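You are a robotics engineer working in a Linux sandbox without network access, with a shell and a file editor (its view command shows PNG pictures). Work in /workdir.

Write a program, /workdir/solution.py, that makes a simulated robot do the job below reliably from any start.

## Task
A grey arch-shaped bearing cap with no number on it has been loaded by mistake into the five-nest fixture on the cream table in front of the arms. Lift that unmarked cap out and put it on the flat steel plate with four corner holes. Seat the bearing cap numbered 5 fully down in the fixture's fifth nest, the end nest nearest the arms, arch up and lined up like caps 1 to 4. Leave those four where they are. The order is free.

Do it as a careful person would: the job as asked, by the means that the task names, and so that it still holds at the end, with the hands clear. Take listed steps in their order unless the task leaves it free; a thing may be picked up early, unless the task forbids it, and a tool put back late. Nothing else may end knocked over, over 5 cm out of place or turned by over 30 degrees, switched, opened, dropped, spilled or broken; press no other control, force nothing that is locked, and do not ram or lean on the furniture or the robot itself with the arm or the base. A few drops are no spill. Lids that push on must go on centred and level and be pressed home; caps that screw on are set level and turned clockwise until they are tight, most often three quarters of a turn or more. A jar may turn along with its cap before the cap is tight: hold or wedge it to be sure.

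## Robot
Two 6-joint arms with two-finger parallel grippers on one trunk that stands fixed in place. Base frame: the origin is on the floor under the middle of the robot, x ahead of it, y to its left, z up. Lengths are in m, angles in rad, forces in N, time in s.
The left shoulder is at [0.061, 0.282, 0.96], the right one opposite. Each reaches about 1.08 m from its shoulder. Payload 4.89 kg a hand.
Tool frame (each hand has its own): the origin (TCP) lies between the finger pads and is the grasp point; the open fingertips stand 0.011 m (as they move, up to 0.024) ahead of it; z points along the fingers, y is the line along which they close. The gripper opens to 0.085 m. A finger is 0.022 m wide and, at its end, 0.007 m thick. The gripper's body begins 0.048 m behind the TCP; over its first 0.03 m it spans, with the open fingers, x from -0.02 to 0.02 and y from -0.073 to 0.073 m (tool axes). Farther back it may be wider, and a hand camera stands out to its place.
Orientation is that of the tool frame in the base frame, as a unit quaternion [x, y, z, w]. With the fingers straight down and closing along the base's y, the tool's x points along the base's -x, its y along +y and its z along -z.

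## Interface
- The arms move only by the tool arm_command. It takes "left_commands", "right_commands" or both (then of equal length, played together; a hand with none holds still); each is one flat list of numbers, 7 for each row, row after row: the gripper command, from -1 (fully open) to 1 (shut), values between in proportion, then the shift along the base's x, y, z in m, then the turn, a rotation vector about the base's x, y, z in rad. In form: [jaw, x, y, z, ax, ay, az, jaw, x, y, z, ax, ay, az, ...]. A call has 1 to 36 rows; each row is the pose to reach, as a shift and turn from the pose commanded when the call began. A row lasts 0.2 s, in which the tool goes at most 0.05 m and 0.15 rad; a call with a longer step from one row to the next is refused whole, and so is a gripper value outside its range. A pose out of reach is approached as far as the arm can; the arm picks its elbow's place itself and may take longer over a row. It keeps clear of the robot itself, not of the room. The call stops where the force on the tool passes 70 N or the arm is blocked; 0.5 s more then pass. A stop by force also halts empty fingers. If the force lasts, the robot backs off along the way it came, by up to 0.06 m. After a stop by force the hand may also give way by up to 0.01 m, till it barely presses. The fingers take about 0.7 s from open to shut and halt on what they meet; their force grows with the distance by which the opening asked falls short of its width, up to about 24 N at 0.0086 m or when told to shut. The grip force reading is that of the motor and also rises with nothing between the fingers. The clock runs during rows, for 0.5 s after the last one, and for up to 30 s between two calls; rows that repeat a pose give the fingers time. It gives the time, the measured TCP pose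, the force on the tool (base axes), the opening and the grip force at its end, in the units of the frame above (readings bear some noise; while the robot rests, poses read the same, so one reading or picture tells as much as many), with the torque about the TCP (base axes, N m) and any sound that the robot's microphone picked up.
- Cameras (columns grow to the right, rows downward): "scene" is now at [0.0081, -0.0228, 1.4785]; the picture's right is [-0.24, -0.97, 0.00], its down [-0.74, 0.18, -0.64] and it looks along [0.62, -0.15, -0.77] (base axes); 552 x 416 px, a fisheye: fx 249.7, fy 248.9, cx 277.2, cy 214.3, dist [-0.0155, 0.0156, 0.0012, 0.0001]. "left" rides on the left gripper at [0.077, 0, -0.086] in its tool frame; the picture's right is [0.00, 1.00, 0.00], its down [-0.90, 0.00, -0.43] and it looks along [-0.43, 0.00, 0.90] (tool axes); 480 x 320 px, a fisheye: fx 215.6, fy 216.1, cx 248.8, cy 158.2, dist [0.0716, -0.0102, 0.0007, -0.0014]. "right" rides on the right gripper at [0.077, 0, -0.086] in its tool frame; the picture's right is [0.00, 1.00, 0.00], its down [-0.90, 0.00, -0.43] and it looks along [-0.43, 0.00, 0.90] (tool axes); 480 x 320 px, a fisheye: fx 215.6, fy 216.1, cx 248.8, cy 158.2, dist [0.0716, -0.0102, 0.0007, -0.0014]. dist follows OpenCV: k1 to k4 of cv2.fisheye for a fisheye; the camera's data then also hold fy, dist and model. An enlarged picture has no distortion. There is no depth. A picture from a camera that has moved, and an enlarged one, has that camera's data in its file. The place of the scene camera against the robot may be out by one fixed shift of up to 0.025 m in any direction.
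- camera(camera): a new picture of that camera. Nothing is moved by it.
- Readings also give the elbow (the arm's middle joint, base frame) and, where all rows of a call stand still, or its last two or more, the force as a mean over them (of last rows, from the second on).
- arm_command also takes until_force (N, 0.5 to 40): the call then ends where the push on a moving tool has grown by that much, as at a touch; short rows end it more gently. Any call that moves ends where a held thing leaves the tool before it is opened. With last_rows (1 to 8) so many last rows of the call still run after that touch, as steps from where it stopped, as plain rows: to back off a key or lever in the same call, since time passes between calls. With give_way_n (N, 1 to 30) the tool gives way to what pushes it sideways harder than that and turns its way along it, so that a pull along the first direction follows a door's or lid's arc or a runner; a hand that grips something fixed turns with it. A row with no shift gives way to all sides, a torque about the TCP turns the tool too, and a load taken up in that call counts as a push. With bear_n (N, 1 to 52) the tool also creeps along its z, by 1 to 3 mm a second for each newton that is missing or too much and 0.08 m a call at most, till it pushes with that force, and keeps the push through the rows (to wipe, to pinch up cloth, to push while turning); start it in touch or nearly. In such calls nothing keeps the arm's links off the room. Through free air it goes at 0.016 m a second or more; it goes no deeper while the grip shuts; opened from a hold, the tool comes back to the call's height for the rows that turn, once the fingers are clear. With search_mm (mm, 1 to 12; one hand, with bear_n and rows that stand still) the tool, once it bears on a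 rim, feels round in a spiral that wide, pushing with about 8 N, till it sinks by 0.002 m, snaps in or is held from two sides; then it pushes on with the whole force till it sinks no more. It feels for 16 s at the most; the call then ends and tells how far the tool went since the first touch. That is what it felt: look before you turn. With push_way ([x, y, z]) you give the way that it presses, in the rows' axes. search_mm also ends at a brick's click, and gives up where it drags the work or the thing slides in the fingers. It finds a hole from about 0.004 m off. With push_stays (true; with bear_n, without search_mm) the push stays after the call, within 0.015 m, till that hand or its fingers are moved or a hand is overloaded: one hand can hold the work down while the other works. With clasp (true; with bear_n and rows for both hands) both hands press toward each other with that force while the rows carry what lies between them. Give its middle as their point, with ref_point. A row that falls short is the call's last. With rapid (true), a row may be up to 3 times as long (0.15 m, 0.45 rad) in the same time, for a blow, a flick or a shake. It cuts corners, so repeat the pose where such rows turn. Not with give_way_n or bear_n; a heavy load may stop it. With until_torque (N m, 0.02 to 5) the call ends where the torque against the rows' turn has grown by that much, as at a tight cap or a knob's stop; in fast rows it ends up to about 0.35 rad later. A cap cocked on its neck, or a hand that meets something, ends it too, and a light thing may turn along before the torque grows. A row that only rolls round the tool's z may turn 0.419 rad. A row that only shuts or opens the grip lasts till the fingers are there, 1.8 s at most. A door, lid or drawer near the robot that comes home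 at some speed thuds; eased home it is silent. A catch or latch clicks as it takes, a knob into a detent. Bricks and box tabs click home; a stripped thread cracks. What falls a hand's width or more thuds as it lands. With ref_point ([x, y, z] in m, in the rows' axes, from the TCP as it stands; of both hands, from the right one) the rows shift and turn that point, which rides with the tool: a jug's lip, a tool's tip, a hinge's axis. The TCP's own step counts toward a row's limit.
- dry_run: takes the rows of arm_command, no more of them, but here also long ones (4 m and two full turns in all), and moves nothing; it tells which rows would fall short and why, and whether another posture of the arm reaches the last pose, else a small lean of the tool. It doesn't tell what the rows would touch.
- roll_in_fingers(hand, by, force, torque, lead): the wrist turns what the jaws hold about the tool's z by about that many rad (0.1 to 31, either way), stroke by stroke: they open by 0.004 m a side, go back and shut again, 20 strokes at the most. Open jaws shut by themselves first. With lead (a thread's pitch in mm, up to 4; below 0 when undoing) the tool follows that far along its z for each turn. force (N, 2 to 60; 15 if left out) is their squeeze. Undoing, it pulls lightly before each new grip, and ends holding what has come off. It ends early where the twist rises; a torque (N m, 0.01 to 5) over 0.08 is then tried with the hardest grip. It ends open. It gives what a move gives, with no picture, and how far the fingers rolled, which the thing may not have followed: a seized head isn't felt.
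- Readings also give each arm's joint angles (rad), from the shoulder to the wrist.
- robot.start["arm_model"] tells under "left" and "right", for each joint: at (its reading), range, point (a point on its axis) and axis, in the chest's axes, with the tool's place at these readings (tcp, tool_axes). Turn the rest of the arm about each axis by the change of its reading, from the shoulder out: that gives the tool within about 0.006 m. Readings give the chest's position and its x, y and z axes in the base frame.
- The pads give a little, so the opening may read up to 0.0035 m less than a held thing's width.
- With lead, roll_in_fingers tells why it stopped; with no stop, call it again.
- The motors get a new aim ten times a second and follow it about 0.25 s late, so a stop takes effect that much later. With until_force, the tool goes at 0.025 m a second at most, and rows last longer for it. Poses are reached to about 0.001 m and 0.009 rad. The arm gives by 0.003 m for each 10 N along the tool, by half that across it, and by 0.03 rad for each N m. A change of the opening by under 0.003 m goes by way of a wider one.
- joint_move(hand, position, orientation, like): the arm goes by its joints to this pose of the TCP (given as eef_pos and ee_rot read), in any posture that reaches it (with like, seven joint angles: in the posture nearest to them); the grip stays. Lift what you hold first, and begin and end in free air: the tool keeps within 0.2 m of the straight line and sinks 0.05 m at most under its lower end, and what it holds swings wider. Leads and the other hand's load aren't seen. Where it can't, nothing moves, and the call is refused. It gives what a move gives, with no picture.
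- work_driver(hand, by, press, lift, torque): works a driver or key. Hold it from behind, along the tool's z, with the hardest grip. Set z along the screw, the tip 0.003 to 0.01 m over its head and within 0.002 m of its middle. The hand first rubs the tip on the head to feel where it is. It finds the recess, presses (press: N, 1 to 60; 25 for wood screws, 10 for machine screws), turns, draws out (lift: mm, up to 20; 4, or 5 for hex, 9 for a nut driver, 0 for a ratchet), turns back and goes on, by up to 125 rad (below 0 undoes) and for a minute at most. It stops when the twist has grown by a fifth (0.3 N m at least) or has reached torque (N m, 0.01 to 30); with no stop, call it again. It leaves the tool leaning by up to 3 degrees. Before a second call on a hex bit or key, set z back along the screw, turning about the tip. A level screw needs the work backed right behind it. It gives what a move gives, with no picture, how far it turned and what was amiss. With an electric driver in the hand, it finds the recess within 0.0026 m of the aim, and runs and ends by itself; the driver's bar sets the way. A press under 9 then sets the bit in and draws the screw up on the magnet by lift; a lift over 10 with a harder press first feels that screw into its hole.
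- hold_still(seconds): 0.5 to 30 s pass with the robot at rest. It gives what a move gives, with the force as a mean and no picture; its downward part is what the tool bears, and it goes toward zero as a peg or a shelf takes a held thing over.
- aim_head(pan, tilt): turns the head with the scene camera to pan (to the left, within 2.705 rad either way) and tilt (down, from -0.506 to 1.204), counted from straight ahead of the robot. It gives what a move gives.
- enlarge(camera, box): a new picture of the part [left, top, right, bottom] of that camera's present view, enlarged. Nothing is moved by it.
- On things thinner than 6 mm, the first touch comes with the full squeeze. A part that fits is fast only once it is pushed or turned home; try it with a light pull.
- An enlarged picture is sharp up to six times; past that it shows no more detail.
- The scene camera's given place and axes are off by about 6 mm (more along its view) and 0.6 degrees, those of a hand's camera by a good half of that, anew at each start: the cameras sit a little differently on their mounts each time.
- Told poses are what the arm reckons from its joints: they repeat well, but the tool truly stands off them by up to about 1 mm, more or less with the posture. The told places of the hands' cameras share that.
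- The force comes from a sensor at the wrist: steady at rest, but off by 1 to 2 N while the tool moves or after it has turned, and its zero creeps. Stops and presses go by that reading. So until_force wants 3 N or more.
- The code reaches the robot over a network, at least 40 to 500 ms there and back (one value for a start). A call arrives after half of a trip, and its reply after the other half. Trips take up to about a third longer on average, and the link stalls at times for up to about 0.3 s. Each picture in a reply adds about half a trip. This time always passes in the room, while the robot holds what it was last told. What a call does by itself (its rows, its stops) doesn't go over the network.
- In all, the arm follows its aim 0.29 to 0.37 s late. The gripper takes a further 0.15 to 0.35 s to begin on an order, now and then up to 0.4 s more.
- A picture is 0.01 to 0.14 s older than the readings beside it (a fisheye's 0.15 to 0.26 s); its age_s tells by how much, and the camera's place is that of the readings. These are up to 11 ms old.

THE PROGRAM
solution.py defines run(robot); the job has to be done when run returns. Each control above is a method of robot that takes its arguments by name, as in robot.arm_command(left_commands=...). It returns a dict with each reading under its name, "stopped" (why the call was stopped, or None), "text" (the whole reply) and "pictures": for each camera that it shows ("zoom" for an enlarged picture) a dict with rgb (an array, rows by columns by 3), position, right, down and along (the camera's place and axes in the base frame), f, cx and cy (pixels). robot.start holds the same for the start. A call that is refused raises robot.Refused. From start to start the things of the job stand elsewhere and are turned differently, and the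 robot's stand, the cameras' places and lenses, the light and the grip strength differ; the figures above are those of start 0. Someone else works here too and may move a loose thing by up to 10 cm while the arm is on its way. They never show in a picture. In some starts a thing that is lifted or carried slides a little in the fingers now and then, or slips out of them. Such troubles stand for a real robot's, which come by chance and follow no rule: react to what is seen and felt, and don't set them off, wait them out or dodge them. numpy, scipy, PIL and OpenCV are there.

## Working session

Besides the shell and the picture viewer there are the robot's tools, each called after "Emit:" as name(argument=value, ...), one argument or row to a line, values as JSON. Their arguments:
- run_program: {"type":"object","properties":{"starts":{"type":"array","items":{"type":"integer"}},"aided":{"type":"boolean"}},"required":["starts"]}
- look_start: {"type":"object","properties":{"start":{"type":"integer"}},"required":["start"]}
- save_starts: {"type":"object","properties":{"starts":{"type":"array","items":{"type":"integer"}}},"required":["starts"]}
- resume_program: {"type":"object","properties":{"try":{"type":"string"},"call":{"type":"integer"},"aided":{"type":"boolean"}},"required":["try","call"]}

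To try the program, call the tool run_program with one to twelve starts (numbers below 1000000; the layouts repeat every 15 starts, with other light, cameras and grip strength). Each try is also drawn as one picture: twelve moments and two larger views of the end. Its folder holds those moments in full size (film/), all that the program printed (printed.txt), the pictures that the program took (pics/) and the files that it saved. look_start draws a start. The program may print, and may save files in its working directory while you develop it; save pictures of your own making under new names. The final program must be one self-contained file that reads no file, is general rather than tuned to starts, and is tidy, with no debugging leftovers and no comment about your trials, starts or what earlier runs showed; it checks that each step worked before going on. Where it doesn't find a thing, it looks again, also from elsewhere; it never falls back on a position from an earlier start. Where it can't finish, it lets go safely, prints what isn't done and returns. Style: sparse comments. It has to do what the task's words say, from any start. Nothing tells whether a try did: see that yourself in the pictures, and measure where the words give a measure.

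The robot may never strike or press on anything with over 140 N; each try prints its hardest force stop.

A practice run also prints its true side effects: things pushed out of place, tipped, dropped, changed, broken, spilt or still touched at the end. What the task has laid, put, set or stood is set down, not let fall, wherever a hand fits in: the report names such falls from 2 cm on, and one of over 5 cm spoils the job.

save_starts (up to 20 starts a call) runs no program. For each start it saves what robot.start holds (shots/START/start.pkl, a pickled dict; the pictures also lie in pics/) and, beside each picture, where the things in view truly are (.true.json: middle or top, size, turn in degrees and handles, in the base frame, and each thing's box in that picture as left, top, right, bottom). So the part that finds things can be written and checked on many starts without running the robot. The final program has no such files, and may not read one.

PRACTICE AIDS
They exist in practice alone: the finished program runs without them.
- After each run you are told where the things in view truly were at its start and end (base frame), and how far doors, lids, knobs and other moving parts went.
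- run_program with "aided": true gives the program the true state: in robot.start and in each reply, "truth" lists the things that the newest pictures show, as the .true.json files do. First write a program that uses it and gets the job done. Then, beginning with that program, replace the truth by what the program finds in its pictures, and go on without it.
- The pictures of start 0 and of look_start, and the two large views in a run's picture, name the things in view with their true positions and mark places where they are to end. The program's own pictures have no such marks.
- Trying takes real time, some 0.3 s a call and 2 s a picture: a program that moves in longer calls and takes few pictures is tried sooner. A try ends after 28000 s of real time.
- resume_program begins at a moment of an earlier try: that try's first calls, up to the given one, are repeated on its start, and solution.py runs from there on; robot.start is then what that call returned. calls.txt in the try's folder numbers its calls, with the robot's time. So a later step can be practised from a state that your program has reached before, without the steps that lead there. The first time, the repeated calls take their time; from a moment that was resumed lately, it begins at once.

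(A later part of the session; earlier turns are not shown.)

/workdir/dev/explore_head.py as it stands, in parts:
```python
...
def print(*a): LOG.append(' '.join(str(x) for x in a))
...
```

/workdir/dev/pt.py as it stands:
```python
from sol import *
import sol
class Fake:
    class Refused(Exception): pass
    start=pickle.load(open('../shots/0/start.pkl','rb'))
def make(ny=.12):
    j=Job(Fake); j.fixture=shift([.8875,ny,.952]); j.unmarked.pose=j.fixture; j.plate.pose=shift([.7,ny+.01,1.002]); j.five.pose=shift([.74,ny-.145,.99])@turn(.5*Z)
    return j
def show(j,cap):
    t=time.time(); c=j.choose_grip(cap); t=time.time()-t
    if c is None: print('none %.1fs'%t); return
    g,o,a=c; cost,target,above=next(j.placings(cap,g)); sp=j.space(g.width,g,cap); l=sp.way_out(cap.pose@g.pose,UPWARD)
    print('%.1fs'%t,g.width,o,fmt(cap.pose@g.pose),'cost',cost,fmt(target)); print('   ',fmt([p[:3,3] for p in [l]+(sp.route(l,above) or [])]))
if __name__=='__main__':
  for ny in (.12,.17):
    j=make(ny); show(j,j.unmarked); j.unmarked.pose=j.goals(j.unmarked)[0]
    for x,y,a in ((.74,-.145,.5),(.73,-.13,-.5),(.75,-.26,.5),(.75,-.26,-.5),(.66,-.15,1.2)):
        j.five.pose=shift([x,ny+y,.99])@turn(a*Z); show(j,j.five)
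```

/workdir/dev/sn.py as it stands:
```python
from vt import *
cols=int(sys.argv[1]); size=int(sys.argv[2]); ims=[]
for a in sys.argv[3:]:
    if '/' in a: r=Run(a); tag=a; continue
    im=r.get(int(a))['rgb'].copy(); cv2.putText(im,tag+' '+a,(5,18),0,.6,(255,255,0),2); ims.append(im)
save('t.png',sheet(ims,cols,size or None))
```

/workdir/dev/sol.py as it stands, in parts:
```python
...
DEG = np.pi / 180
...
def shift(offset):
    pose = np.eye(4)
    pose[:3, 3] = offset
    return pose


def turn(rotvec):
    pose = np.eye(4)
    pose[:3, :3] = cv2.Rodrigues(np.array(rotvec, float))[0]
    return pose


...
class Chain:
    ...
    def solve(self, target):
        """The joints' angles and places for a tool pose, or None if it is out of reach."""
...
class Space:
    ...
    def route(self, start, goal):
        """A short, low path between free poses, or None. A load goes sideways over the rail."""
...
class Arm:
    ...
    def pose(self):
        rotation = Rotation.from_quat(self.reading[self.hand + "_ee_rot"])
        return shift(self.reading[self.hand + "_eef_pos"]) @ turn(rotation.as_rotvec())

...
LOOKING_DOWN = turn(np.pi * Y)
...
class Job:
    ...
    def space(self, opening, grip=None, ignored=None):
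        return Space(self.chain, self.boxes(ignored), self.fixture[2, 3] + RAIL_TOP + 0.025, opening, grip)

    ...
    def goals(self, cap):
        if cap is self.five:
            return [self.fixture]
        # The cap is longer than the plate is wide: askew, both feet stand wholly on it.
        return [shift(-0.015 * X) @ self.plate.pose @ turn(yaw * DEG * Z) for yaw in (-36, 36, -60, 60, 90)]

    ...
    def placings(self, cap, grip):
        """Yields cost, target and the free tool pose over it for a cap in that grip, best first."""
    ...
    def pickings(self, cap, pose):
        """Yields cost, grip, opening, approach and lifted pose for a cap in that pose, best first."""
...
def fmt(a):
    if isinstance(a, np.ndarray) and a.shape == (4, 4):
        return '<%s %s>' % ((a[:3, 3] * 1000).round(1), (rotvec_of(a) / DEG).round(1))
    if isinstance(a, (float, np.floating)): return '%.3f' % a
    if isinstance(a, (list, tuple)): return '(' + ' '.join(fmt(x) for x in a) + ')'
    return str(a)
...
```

View /workdir/dev/t.png

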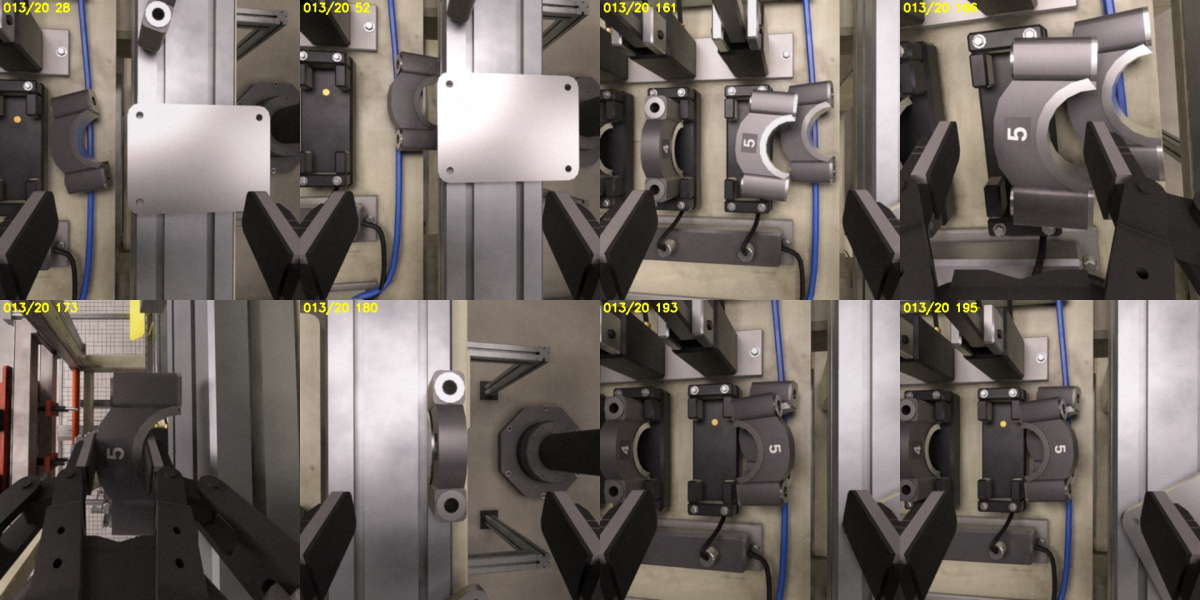

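```bash
cd /workdir/dev; python3 sn.py 4 300 013/20 54 62 64 66 && echo ok;  sed -n '/^54 /,/^66 /p' ../runs/013_start20/out.txt | sed 's/^ *\[[0-9.]*\] /   /' | cut -c1-130
```

```text
ok
54 enlarge [156, 66, 340, 250]
   confirm the unmarked cap (0.555 0.533) <[764.2  96.7 941.5] [-0.6 70.8 -0.3]>
   home? the unmarked cap <[ 64.5 -32.6 -63.8] [-0.6 70.8 -0.3]>
   grip inf None
   nudge (-0.012 0 0.036) 0 25 0 [0.0279 0.0068 0.    ]
55 t136.1 rows 2  at [0.814, 0.1291, 1.0913] F [2.2, 1.4, -2.4] w 0.0000 
56 t137.8 rows 5  at [0.7948, 0.0981, 1.0242] F [2.8, 1.7, -0.7] w 0.0000 
57 t140.5 rows 11 5 at [0.7946, 0.0971, 0.9867] F [-0.8, -0.2, 1.3] w 0.0000 stopped in row 10 (left hand): the force on the tool 
58 t143.1 rows 9  at [0.8222, 0.102, 0.9885] F [1.9, -4.1, 8.5] w 0.0000 
59 t145.6 rows 9 20 at [0.8219, 0.1063, 1.0189] F [-0.4, 0.6, 0.1] w 0.0000 
   TROUBLE the fingers have no room round the unmarked cap
60 t147.5 rows 6  at [0.7997, 0.1359, 1.0521] F [-0.1, 0.7, -1.7] w 0.0000 
61 t149.4 rows 2  at [0.7997, 0.1359, 1.052] F [0.3, 0.8, -1.9] w 0.0852 
62 enlarge [142, 52, 354, 264]
   confirm the unmarked cap (0.289) <[793.4 100.6 944.2] [-4.  70.5 -3. ]>
63 t151.9 rows 5  at [0.7935, 0.1361, 1.1532] F [-0.3, 0.5, -1.8] w 0.0852 
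64 enlarge [140, 52, 354, 266]
   search the unmarked cap 45 0.277 <[824.5   3.3 928.4] [-15.1  -5.9   5. ]>
   search the unmarked cap 1872 0.677 <[792.  100.4 963. ] [ -1.8 109.7   0.9]>
65 t168.8 rows 5  at [0.8384, 0.1341, 1.0544] F [-1.0, -0.3, -1.6] w 0.0852 
66 enlarge [143, 51, 355, 263]
```

View /workdir/dev/t.png

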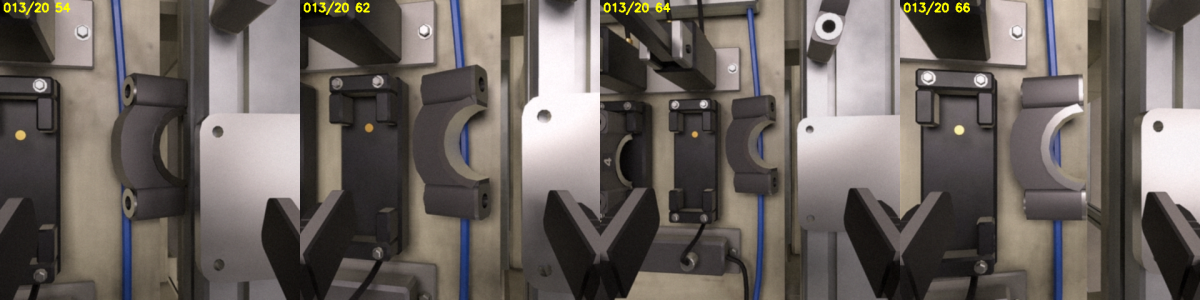

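```bash
cd /workdir/dev; python3 sn.py 6 200 013/20 74 82 90 98 106 114 122 130 138 146 149 159 && echo ok;  sed -n '/^138 /,/^149 /p' ../runs/013_start20/out.txt | sed 's/^ *\[[0-9.]*\] /   /' | cut -c1-130
```

```text
ok
138 enlarge [143, 51, 355, 263]
   confirm the unmarked cap (0.692) <[792.1 100.8 963.3] [ -1.7 109.6   0.9]>
   home? the unmarked cap <[ 92.4 -28.6 -42. ] [ -1.6 109.6   0.9]>
   grip inf None
   nudge (-0.012 0 0.036) 0 25 0 [0.008 0.    0.   ]
139 t351.7 rows 2  at [0.8079, 0.1348, 1.0544] F [0.4, 0.8, -2.1] w 0.0000 
140 t353.4 rows 5  at [0.83, 0.1017, 1.0209] F [0.0, -0.3, -0.6] w 0.0000 
141 t356.1 rows 11 5 at [0.8299, 0.1019, 0.9862] F [-0.1, 0.4, 1.2] w 0.0000 stopped in row 11 (left hand): the force on the tool 
142 t357.6 rows 4  at [0.838, 0.102, 0.9833] F [-1.6, 0.8, 8.4] w 0.0000 
143 t360.3 rows 10 20 at [0.8378, 0.102, 1.018] F [0.2, -0.2, -0.1] w 0.0000 
   TROUBLE the fingers have no room round the unmarked cap
144 t363.7 rows 13  at [0.7494, -0.0047, 1.1198] F [-0.4, -0.3, -1.9] w 0.0000 
145 t365.6 rows 2  at [0.7495, -0.0048, 1.1198] F [-0.5, -0.4, -1.8] w 0.0852 
146 enlarge [142, 51, 354, 263]
   confirm cap 5 (0.808) <[730.2 -36.8 989.7] [ -0.9   0.4 -16.5]>
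   home? cap 5 <[-155.9 -155.6   36.7] [ -0.    0.  -16.7]>
   grip -0.403 (0.024 <[ 0.   2.4 50. ] [ 111.6 -111.6   27.8]> 0.052)
147 t368.0 rows 2  at [0.7495, -0.0048, 1.1198] F [-0.4, -0.3, -1.5] w 0.0523 
148 t369.5 rows 4  at [0.7314, -0.0342, 1.0858] F [-0.4, 0.0, -1.5] w 0.0523 
149 enlarge [155, 104, 343, 292]
```

View /workdir/dev/t.png

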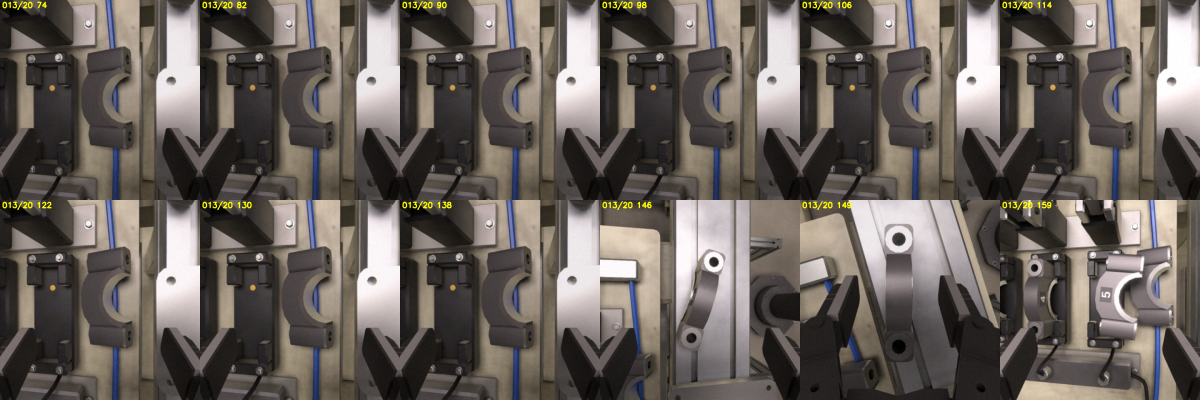

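```bash
cd /workdir; f(){ sed -n "/^$2 /,/^$3 /p" runs/013_start$1/out.txt | sed 's/^ *\[[0-9.]*\] /   /; s/the unmarked cap/U/' | cut -c1-130 | uniq | grep -v "rows 2 "; }; f 19 62 70; f 19 84 98;  grep -B2 "no longer" runs/013_start{15,19,24}/out.txt | cut -c1-150; cd dev; python3 sn.py 4 300 013/19 $(grep enlarge ../runs/013_start19/out.txt | awk '$1>60{print $1}' | head -1) 48 013/15 $(grep -B2 "no longer" ../runs/013_start15/out.txt | grep enlarge | head -1 | cut -d' ' -f1) 013/24 $(grep -B2 "no longer" ../runs/013_start24/out.txt | grep enlarge | head -1 | cut -d' ' -f1)
```

```text
62 t172.9 rows 16  at [0.6596, -0.0611, 1.0404] F [-6.7, 6.6, 3.8] w 0.0288 
63 enlarge [73, 82, 309, 318]
   in hand 0.501 <[0.2 3.1 1.9] [ -0.1 -25.1   0.1]>
64 t175.8 rows 5 20 at [0.6602, -0.0607, 1.0559] F [0.3, 0.5, -6.0] w 0.0293 
   TROUBLE the hand has no free way
   TROUBLE there is no room to set U down
65 t177.4 rows 24 9 at [0.6608, -0.0609, 1.0485] F [0.3, -0.3, -6.2] w 0.0288 stopped in row 4 (left hand): the force on the tool 
67 t182.1 rows 10 12 at [0.6769, -0.0613, 1.084] F [0.1, 0.5, -0.3] w 0.0548 
68 t186.2 rows 16  at [0.7603, 0.07, 1.1218] F [-4.2, 4.9, 2.5] w 0.0548 
70 enlarge [142, 52, 354, 264]
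84 t216.2 rows 10 12 at [0.8856, 0.1697, 1.0527] F [0.3, 0.0, 0.2] w 0.0504 
85 t217.6 rows 3  at [0.8695, 0.2007, 1.0884] F [0.5, 0.1, -0.3] w 0.0504 
87 enlarge [142, 52, 354, 264]
   confirm cap 5 (0.784) <[887.5 168.1 952.4] [-0.3  0.9 -0.2]>
   home? cap 5 <[-0.1 -1.   0.2] [-0.  0. -0.]>
88 t224.9 rows 19  at [0.7128, -0.0706, 1.131] F [0.0, -0.3, 0.4] w 0.0851 
89 enlarge [142, 52, 354, 264]
   confirm U (0.751) <[ 672.5 -103.1 1004.6] [-122.3   -5.2 -126.2]>
   home? U <[ -30.5 -281.8    0.7] [-122.4   -5.  -126.2]>
   grip 13.127 (0.033 <[15.4  0.  41. ] [-69.3 -69.3  69.3]> 0.061)
91 t230.5 rows 6  at [0.7123, -0.1003, 1.0539] F [-0.4, 0.1, 0.6] w 0.0612 
92 enlarge [157, 67, 373, 283]
   confirm U (0.718 0.386) <[ 671.9 -103.3 1003.9] [-124.3   -6.  -124.7]>
   TROUBLE U is no longer where it was
93 t233.4 rows 6  at [0.7212, -0.0678, 1.1081] F [0.0, -0.2, 0.7] w 0.0612 
95 enlarge [143, 51, 355, 263]
   confirm U (0.784) <[ 671.9 -103.  1004.9] [-123.7   -5.  -125. ]>
   home? U <[ -31.  -281.7    1.1] [-123.8   -4.9 -125.1]>
   grip 13.126 (0.033 <[15.4  0.  41. ] [-69.3 -69.3  69.3]> 0.061)
97 t240.8 rows 6  at [0.7123, -0.0997, 1.0531] F [0.2, 0.4, 1.1] w 0.0612 
98 enlarge [155, 65, 373, 283]
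runs/013_start15/out.txt-36 enlarge [155, 102, 343, 290]
runs/013_start15/out.txt-   [18.4] confirm cap 5 (0.818 0.436) <[731.8  28.3 989.9] [  0.4  -0.2 -28. ]>
runs/013_start15/out.txt:   [18.4] TROUBLE cap 5 is no longer where it was
--
runs/013_start15/out.txt-42 enlarge [155, 103, 343, 291]
runs/013_start15/out.txt-   [19.3] confirm cap 5 (0.825 0.432) <[731.9  28.2 989.4] [  0.6  -0.2 -28.1]>
runs/013_start15/out.txt:   [19.3] TROUBLE cap 5 is no longer where it was
--
runs/013_start19/out.txt-48 enlarge [102, 93, 296, 287]
runs/013_start19/out.txt-   [41.6] confirm the unmarked cap (0.689 0.680 0.316) <[856.2 188.5 982.8] [   2.2 -132.7    5.6]>
runs/013_start19/out.txt:   [41.6] TROUBLE the unmarked cap is no longer where it was
--
runs/013_start19/out.txt-92 enlarge [157, 67, 373, 283]
runs/013_start19/out.txt-   [49.4] confirm the unmarked cap (0.718 0.386) <[ 671.9 -103.3 1003.9] [-124.3   -6.  -124.7]>
runs/013_start19/out.txt:   [49.4] TROUBLE the unmarked cap is no longer where it was
--
runs/013_start19/out.txt-114 enlarge [156, 65, 372, 281]
runs/013_start19/out.txt-   [61.7] confirm the unmarked cap (0.766 0.739 0.371) <[ 650.6 -101.5 1005.1] [-1.7 90.  -0.2]>
runs/013_start19/out.txt:   [61.7] TROUBLE the unmarked cap is no longer where it was
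--
runs/013_start24/out.txt-35 enlarge [155, 104, 343, 292]
runs/013_start24/out.txt-   [18.8] confirm cap 5 (0.771 0.432) <[751.4 -39.2 988.8] [ 1.5 -1.2 -0.5]>
runs/013_start24/out.txt:   [18.8] TROUBLE cap 5 is no longer where it was
```

View /workdir/dev/t.png

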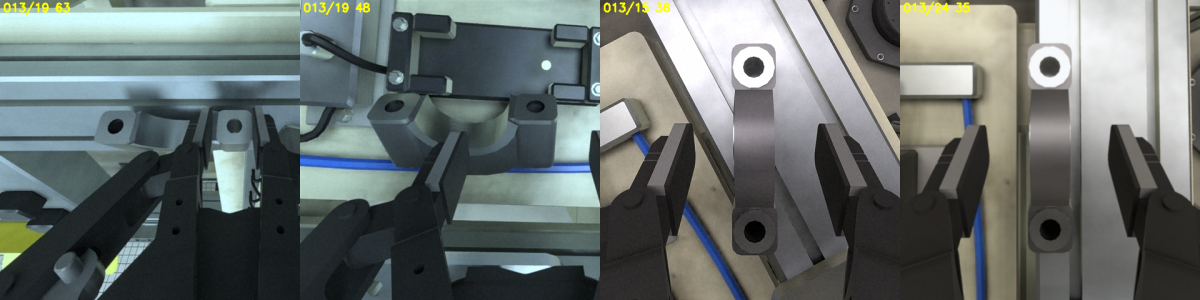

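```bash
cd /workdir/dev; cat map.py; cat vt.py; cat > a.py <<'E'
from pt import *
j=make(.17); j.unmarked.pose=j.goals(j.unmarked)[0]
cap=j.five
cap.pose=j.fixture@shift([-.0676,-.0273,.0072])@turn(-108.7*DEG*Y)
for cost, grip, opening, approach, lifted in itertools.islice(j.pickings(cap,cap.pose),8):
    pl=list(itertools.islice(j.placings(cap,grip),3))
    print(round(cost,1),fmt(inv(j.fixture)@cap.pose@grip.pose),opening,[(round(p[0],1),bool(j.space(grip.width,grip,cap).route(lifted,p[2]))) for p in pl])
# reach map: pitch range about y for closing along y
for ny in (.12,):
  for y in (-.1,-.04,.04):
    for x in (-.11,-.08,-.05,-.02):
      row=[]
      for z in (0.01,.05,.1):
        for flip in (0,np.pi):
          ok=[p for p in range(-60,91,5) if j.chain.solve(shift([.8875+x,ny+y,.952+z])@turn(-p*DEG*Y)@turn(flip*Z)@LOOKING_DOWN)]
          row.append((min(ok),max(ok)) if ok else None)
      print(y,x,row)
print(j.chain.low,j.chain.high,j.chain.roll_limit)
E
python3 a.py
```

```text
from pt import *
import sys
from multiprocessing import Pool
def one(a):
    ny,roll,yaw,x,y=a
    j=make(ny); j.unmarked.pose=j.goals(j.unmarked)[0]
    R=turn(yaw*DEG*Z)@turn(roll*DEG*Y); P=shift([x,y,TABLE_TOP+SCAN_HEIGHT])@resting(CAP,[R])[0]@shift(-CAP.middle)
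    j.five.pose=j.fixture@P
    if j.boxes(j.five).gaps(apply(j.five.pose,CAP.points)).min()<-.001: return '#'
    c=j.choose_grip(j.five)
    if c is None: return '.'
    k={.024:'A',.033:'B',.034:'D'}[c[0].width]
    return k if next(j.placings(j.five,c[0]))[0]<5 or k!='A' else 'a'
if __name__=='__main__':
  ys=[-.12,-.06,-.02,0,.02,.06,.12]
  with Pool(2) as p:
    for roll,xs in ((0,(-.105,-.1,-.09,-.06,-.04)),(90,(-.09,-.075,-.065,-.056)),(-90,(-.09,-.075,-.065,-.056))):
        for x in xs:
            t=time.time(); print(roll,x,' '.join(p.map(one,[(.12,roll,0,x,y) for y in ys])),'%.0f'%(time.time()-t),flush=True)
import sys,glob,time,os
from util import load,save,sheet,tri,onplane,json,np,cv2,pickle,Rot
from sol import *
np.set_printoptions(precision=4,suppress=True,linewidth=160)
def draw(v,items,k=2,mask=True):
    im=cv2.resize(v.picture['rgb'],None,fx=k,fy=k,interpolation=cv2.INTER_CUBIC)
    im=(255*(im/255.)**.7).astype(np.uint8)
    if mask:
        c,_=cv2.findContours(cv2.resize(v.clear,None,fx=k,fy=k),cv2.RETR_LIST,cv2.CHAIN_APPROX_SIMPLE); cv2.drawContours(im,c,-1,(0,160,255),1)
    for sh,T in items:
        P,_=sh.seen_from(apply(inv(T),v.eye))
        for u in (v.project(apply(T,P))+.5)*k-.5: cv2.circle(im,tuple(int(x) for x in np.round(u*8)),7,(255,0,0),-1,cv2.LINE_AA,3)
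    return im
def truth_pose(t):
    if 'top' in t: return shift(np.array(t['top'])-[.0005,0,0])
    y=((t['yaw']+90)%180-90)*DEG
    return shift(t['centre'])@turn(y*Z)@shift([0,0,.006 if 'plate' in t['name'] else -.029])
class Run:
    def __init__(s,name):
        s.dir='../runs/'+name.replace('/','_start'); L=json.load(open(s.dir+'/log.json'))
        fs=[f[:-4] for f in sorted(glob.glob(s.dir+'/pics/*.png')) if '/000_' not in f]
        s.pics=[]; last=None; i=0; T={}
        for l in L:
            if 'left_eef_pos' in l: last=l
            if l['call'] in('camera','enlarge'):
                T=dict(T)
                for t in l.get('truth',[]):
                    if not(t['name']=='bearing cap' and t['centre'][0]>.95): T[t['name']]=t
                p=load(fs[i]); p['id']=os.path.basename(fs[i]); p['state']=last; p['n']=l['n']; p['truth']=T; p['hand']=p['position'][0]>.2; i+=1; s.pics.append(p)
        ms=[inv(s.tool(p['state']))@camera_pose(p) for p in s.pics if p['hand']]
        s.mount=shift(np.median([m[:3,3] for m in ms],0))@turn(np.median([rotvec_of(m) for m in ms],0))
        s.corr=np.eye(4)
    @staticmethod
    def tool(r): return shift(r['left_eef_pos'])@turn(Rot.from_quat(r['left_ee_rot']).as_rotvec())
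    def get(s,id): return [p for p in s.pics if (p['n']==id if isinstance(id,int) else p['id'].startswith(id))][0]
    def cal(s): return calib(s,[p for p in s.pics if p['hand']][0])
    def view(s,p,mask=True):
        if isinstance(p,(str,int)): p=s.get(p)
        if not p['hand']: return View(p)
        v=View(p,s.corr); v.tool=camera_pose(p)@inv(s.mount); v.w=p['state']['left_width']
        if mask:
            for b in gripper_parts(v.w)[:7]: v.cover(apply(v.tool,b))
        return v
def calib(r,p):
    r.corr=np.eye(4); v=r.view(p,False); sh=pad_shape(v.w); C=camera_pose(p)
    fr=np.array([.03,.03,.03,.002,.002,.02])
    res=[fit([v],sh,shift(C[:3,:3]@o)@v.tool,fr,.002,12) for o in corners([-.005,0,.005],[-.005,0,.005],[-.008,0,.008])]
    s,F=fit([v],sh,max(res,key=lambda x:x[0])[1],fr,.001)
    r.corr=inv(C)@v.tool@inv(F)@C; return s
def err(F,T):
    D=inv(T)@F
    if D[0,0]<0: D=D@turn(np.pi*Z)
    return (np.r_[D[:3,3]*1000,rotvec_of(D)/DEG]).round(1)
def drawsup(v,sh,T,size=460):
    P,_=sh.seen_from(apply(inv(T),v.eye)); U=v.project(apply(T,P)); ok=sample(v.clear,U[None])[0]>0; U=U[ok]; w=v.match(sh,T,.0003)[2]
    c=(U.min(0)+U.max(0))/2; k=size/(np.ptp(U,axis=0).max()*1.15); W=int(size*.7)
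    M=np.array([[k,0,W/2-k*c[0]],[0,k,size/2-k*c[1]]]); im=cv2.warpAffine(v.picture['rgb'],M,(W,size),flags=cv2.INTER_CUBIC)
    for u,x in zip(U@M[:,:2].T+M[:,2],w): cv2.circle(im,tuple(int(a) for a in np.round(u*8)),10,(int(255*(1-x)),int(255*x),0),-1,cv2.LINE_AA,3)
    return im
4.5 <[-77.3 -66.3  26.4] [  0.  161.3   0. ]> 0.062 [(np.float64(20.5), False), (np.float64(20.5), False), (np.float64(20.6), False)]
4.8 <[-77.3 -66.3  26.4] [  0.  161.3   0. ]> 0.05 [(np.float64(20.5), False), (np.float64(20.5), False), (np.float64(20.6), False)]
4.9 <[-77.3 -66.3  26.4] [  0.  161.3   0. ]> 0.042 [(np.float64(20.5), False), (np.float64(20.5), False), (np.float64(20.6), False)]
5.9 <[-60.4  11.7  29.5] [  -0.  -170.7   -0. ]> 0.062 [(np.float64(20.4), False), (np.float64(20.5), False), (np.float64(20.5), False)]
6.1 <[-60.4  11.7  29.5] [  -0.  -170.7   -0. ]> 0.05 [(np.float64(20.4), False), (np.float64(20.5), False), (np.float64(20.5), False)]
6.3 <[-60.4  11.7  29.5] [  -0.  -170.7   -0. ]> 0.042 [(np.float64(20.4), False), (np.float64(20.5), False), (np.float64(20.5), False)]
-0.1 -0.11 [(-15, 90), (-15, 65), (-10, 90), (-10, 65), (-5, 90), (-5, 65)]
-0.1 -0.08 [(-5, 90), (-5, 65), (-5, 90), (-5, 65), (0, 90), (0, 65)]
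-0.1 -0.05 [(0, 90), (0, 65), (5, 90), (5, 65), (5, 90), (5, 65)]
-0.1 -0.02 [(5, 90), (5, 60), (10, 90), (10, 60), (15, 90), (15, 60)]
-0.04 -0.11 [(-20, 90), (-20, 60), (-15, 90), (-15, 60), (-10, 90), (-10, 60)]
-0.04 -0.08 [(-10, 90), (-15, 55), (-10, 90), (-10, 55), (-5, 90), (-5, 55)]
-0.04 -0.05 [(-5, 90), (-5, 55), (-5, 90), (-5, 55), (0, 90), (0, 55)]
-0.04 -0.02 [(0, 90), (0, 50), (5, 90), (5, 50), (5, 90), (5, 50)]
0.04 -0.11 [(-25, 90), None, (-20, 90), None, (-15, 90), None]
0.04 -0.08 [(-20, 90), None, (-15, 90), None, (-10, 90), None]
0.04 -0.05 [(-10, 90), None, (-10, 90), None, (-5, 90), None]
0.04 -0.02 [(-5, 90), None, (-5, 90), None, (0, 90), None]
[-2.8371 -1.5281  0.13    0.1649 -1.0219  0.4       -inf] [ 2.8371  1.8248 -0.13    2.7323  4.6348  2.8371     inf] 2.95433
```

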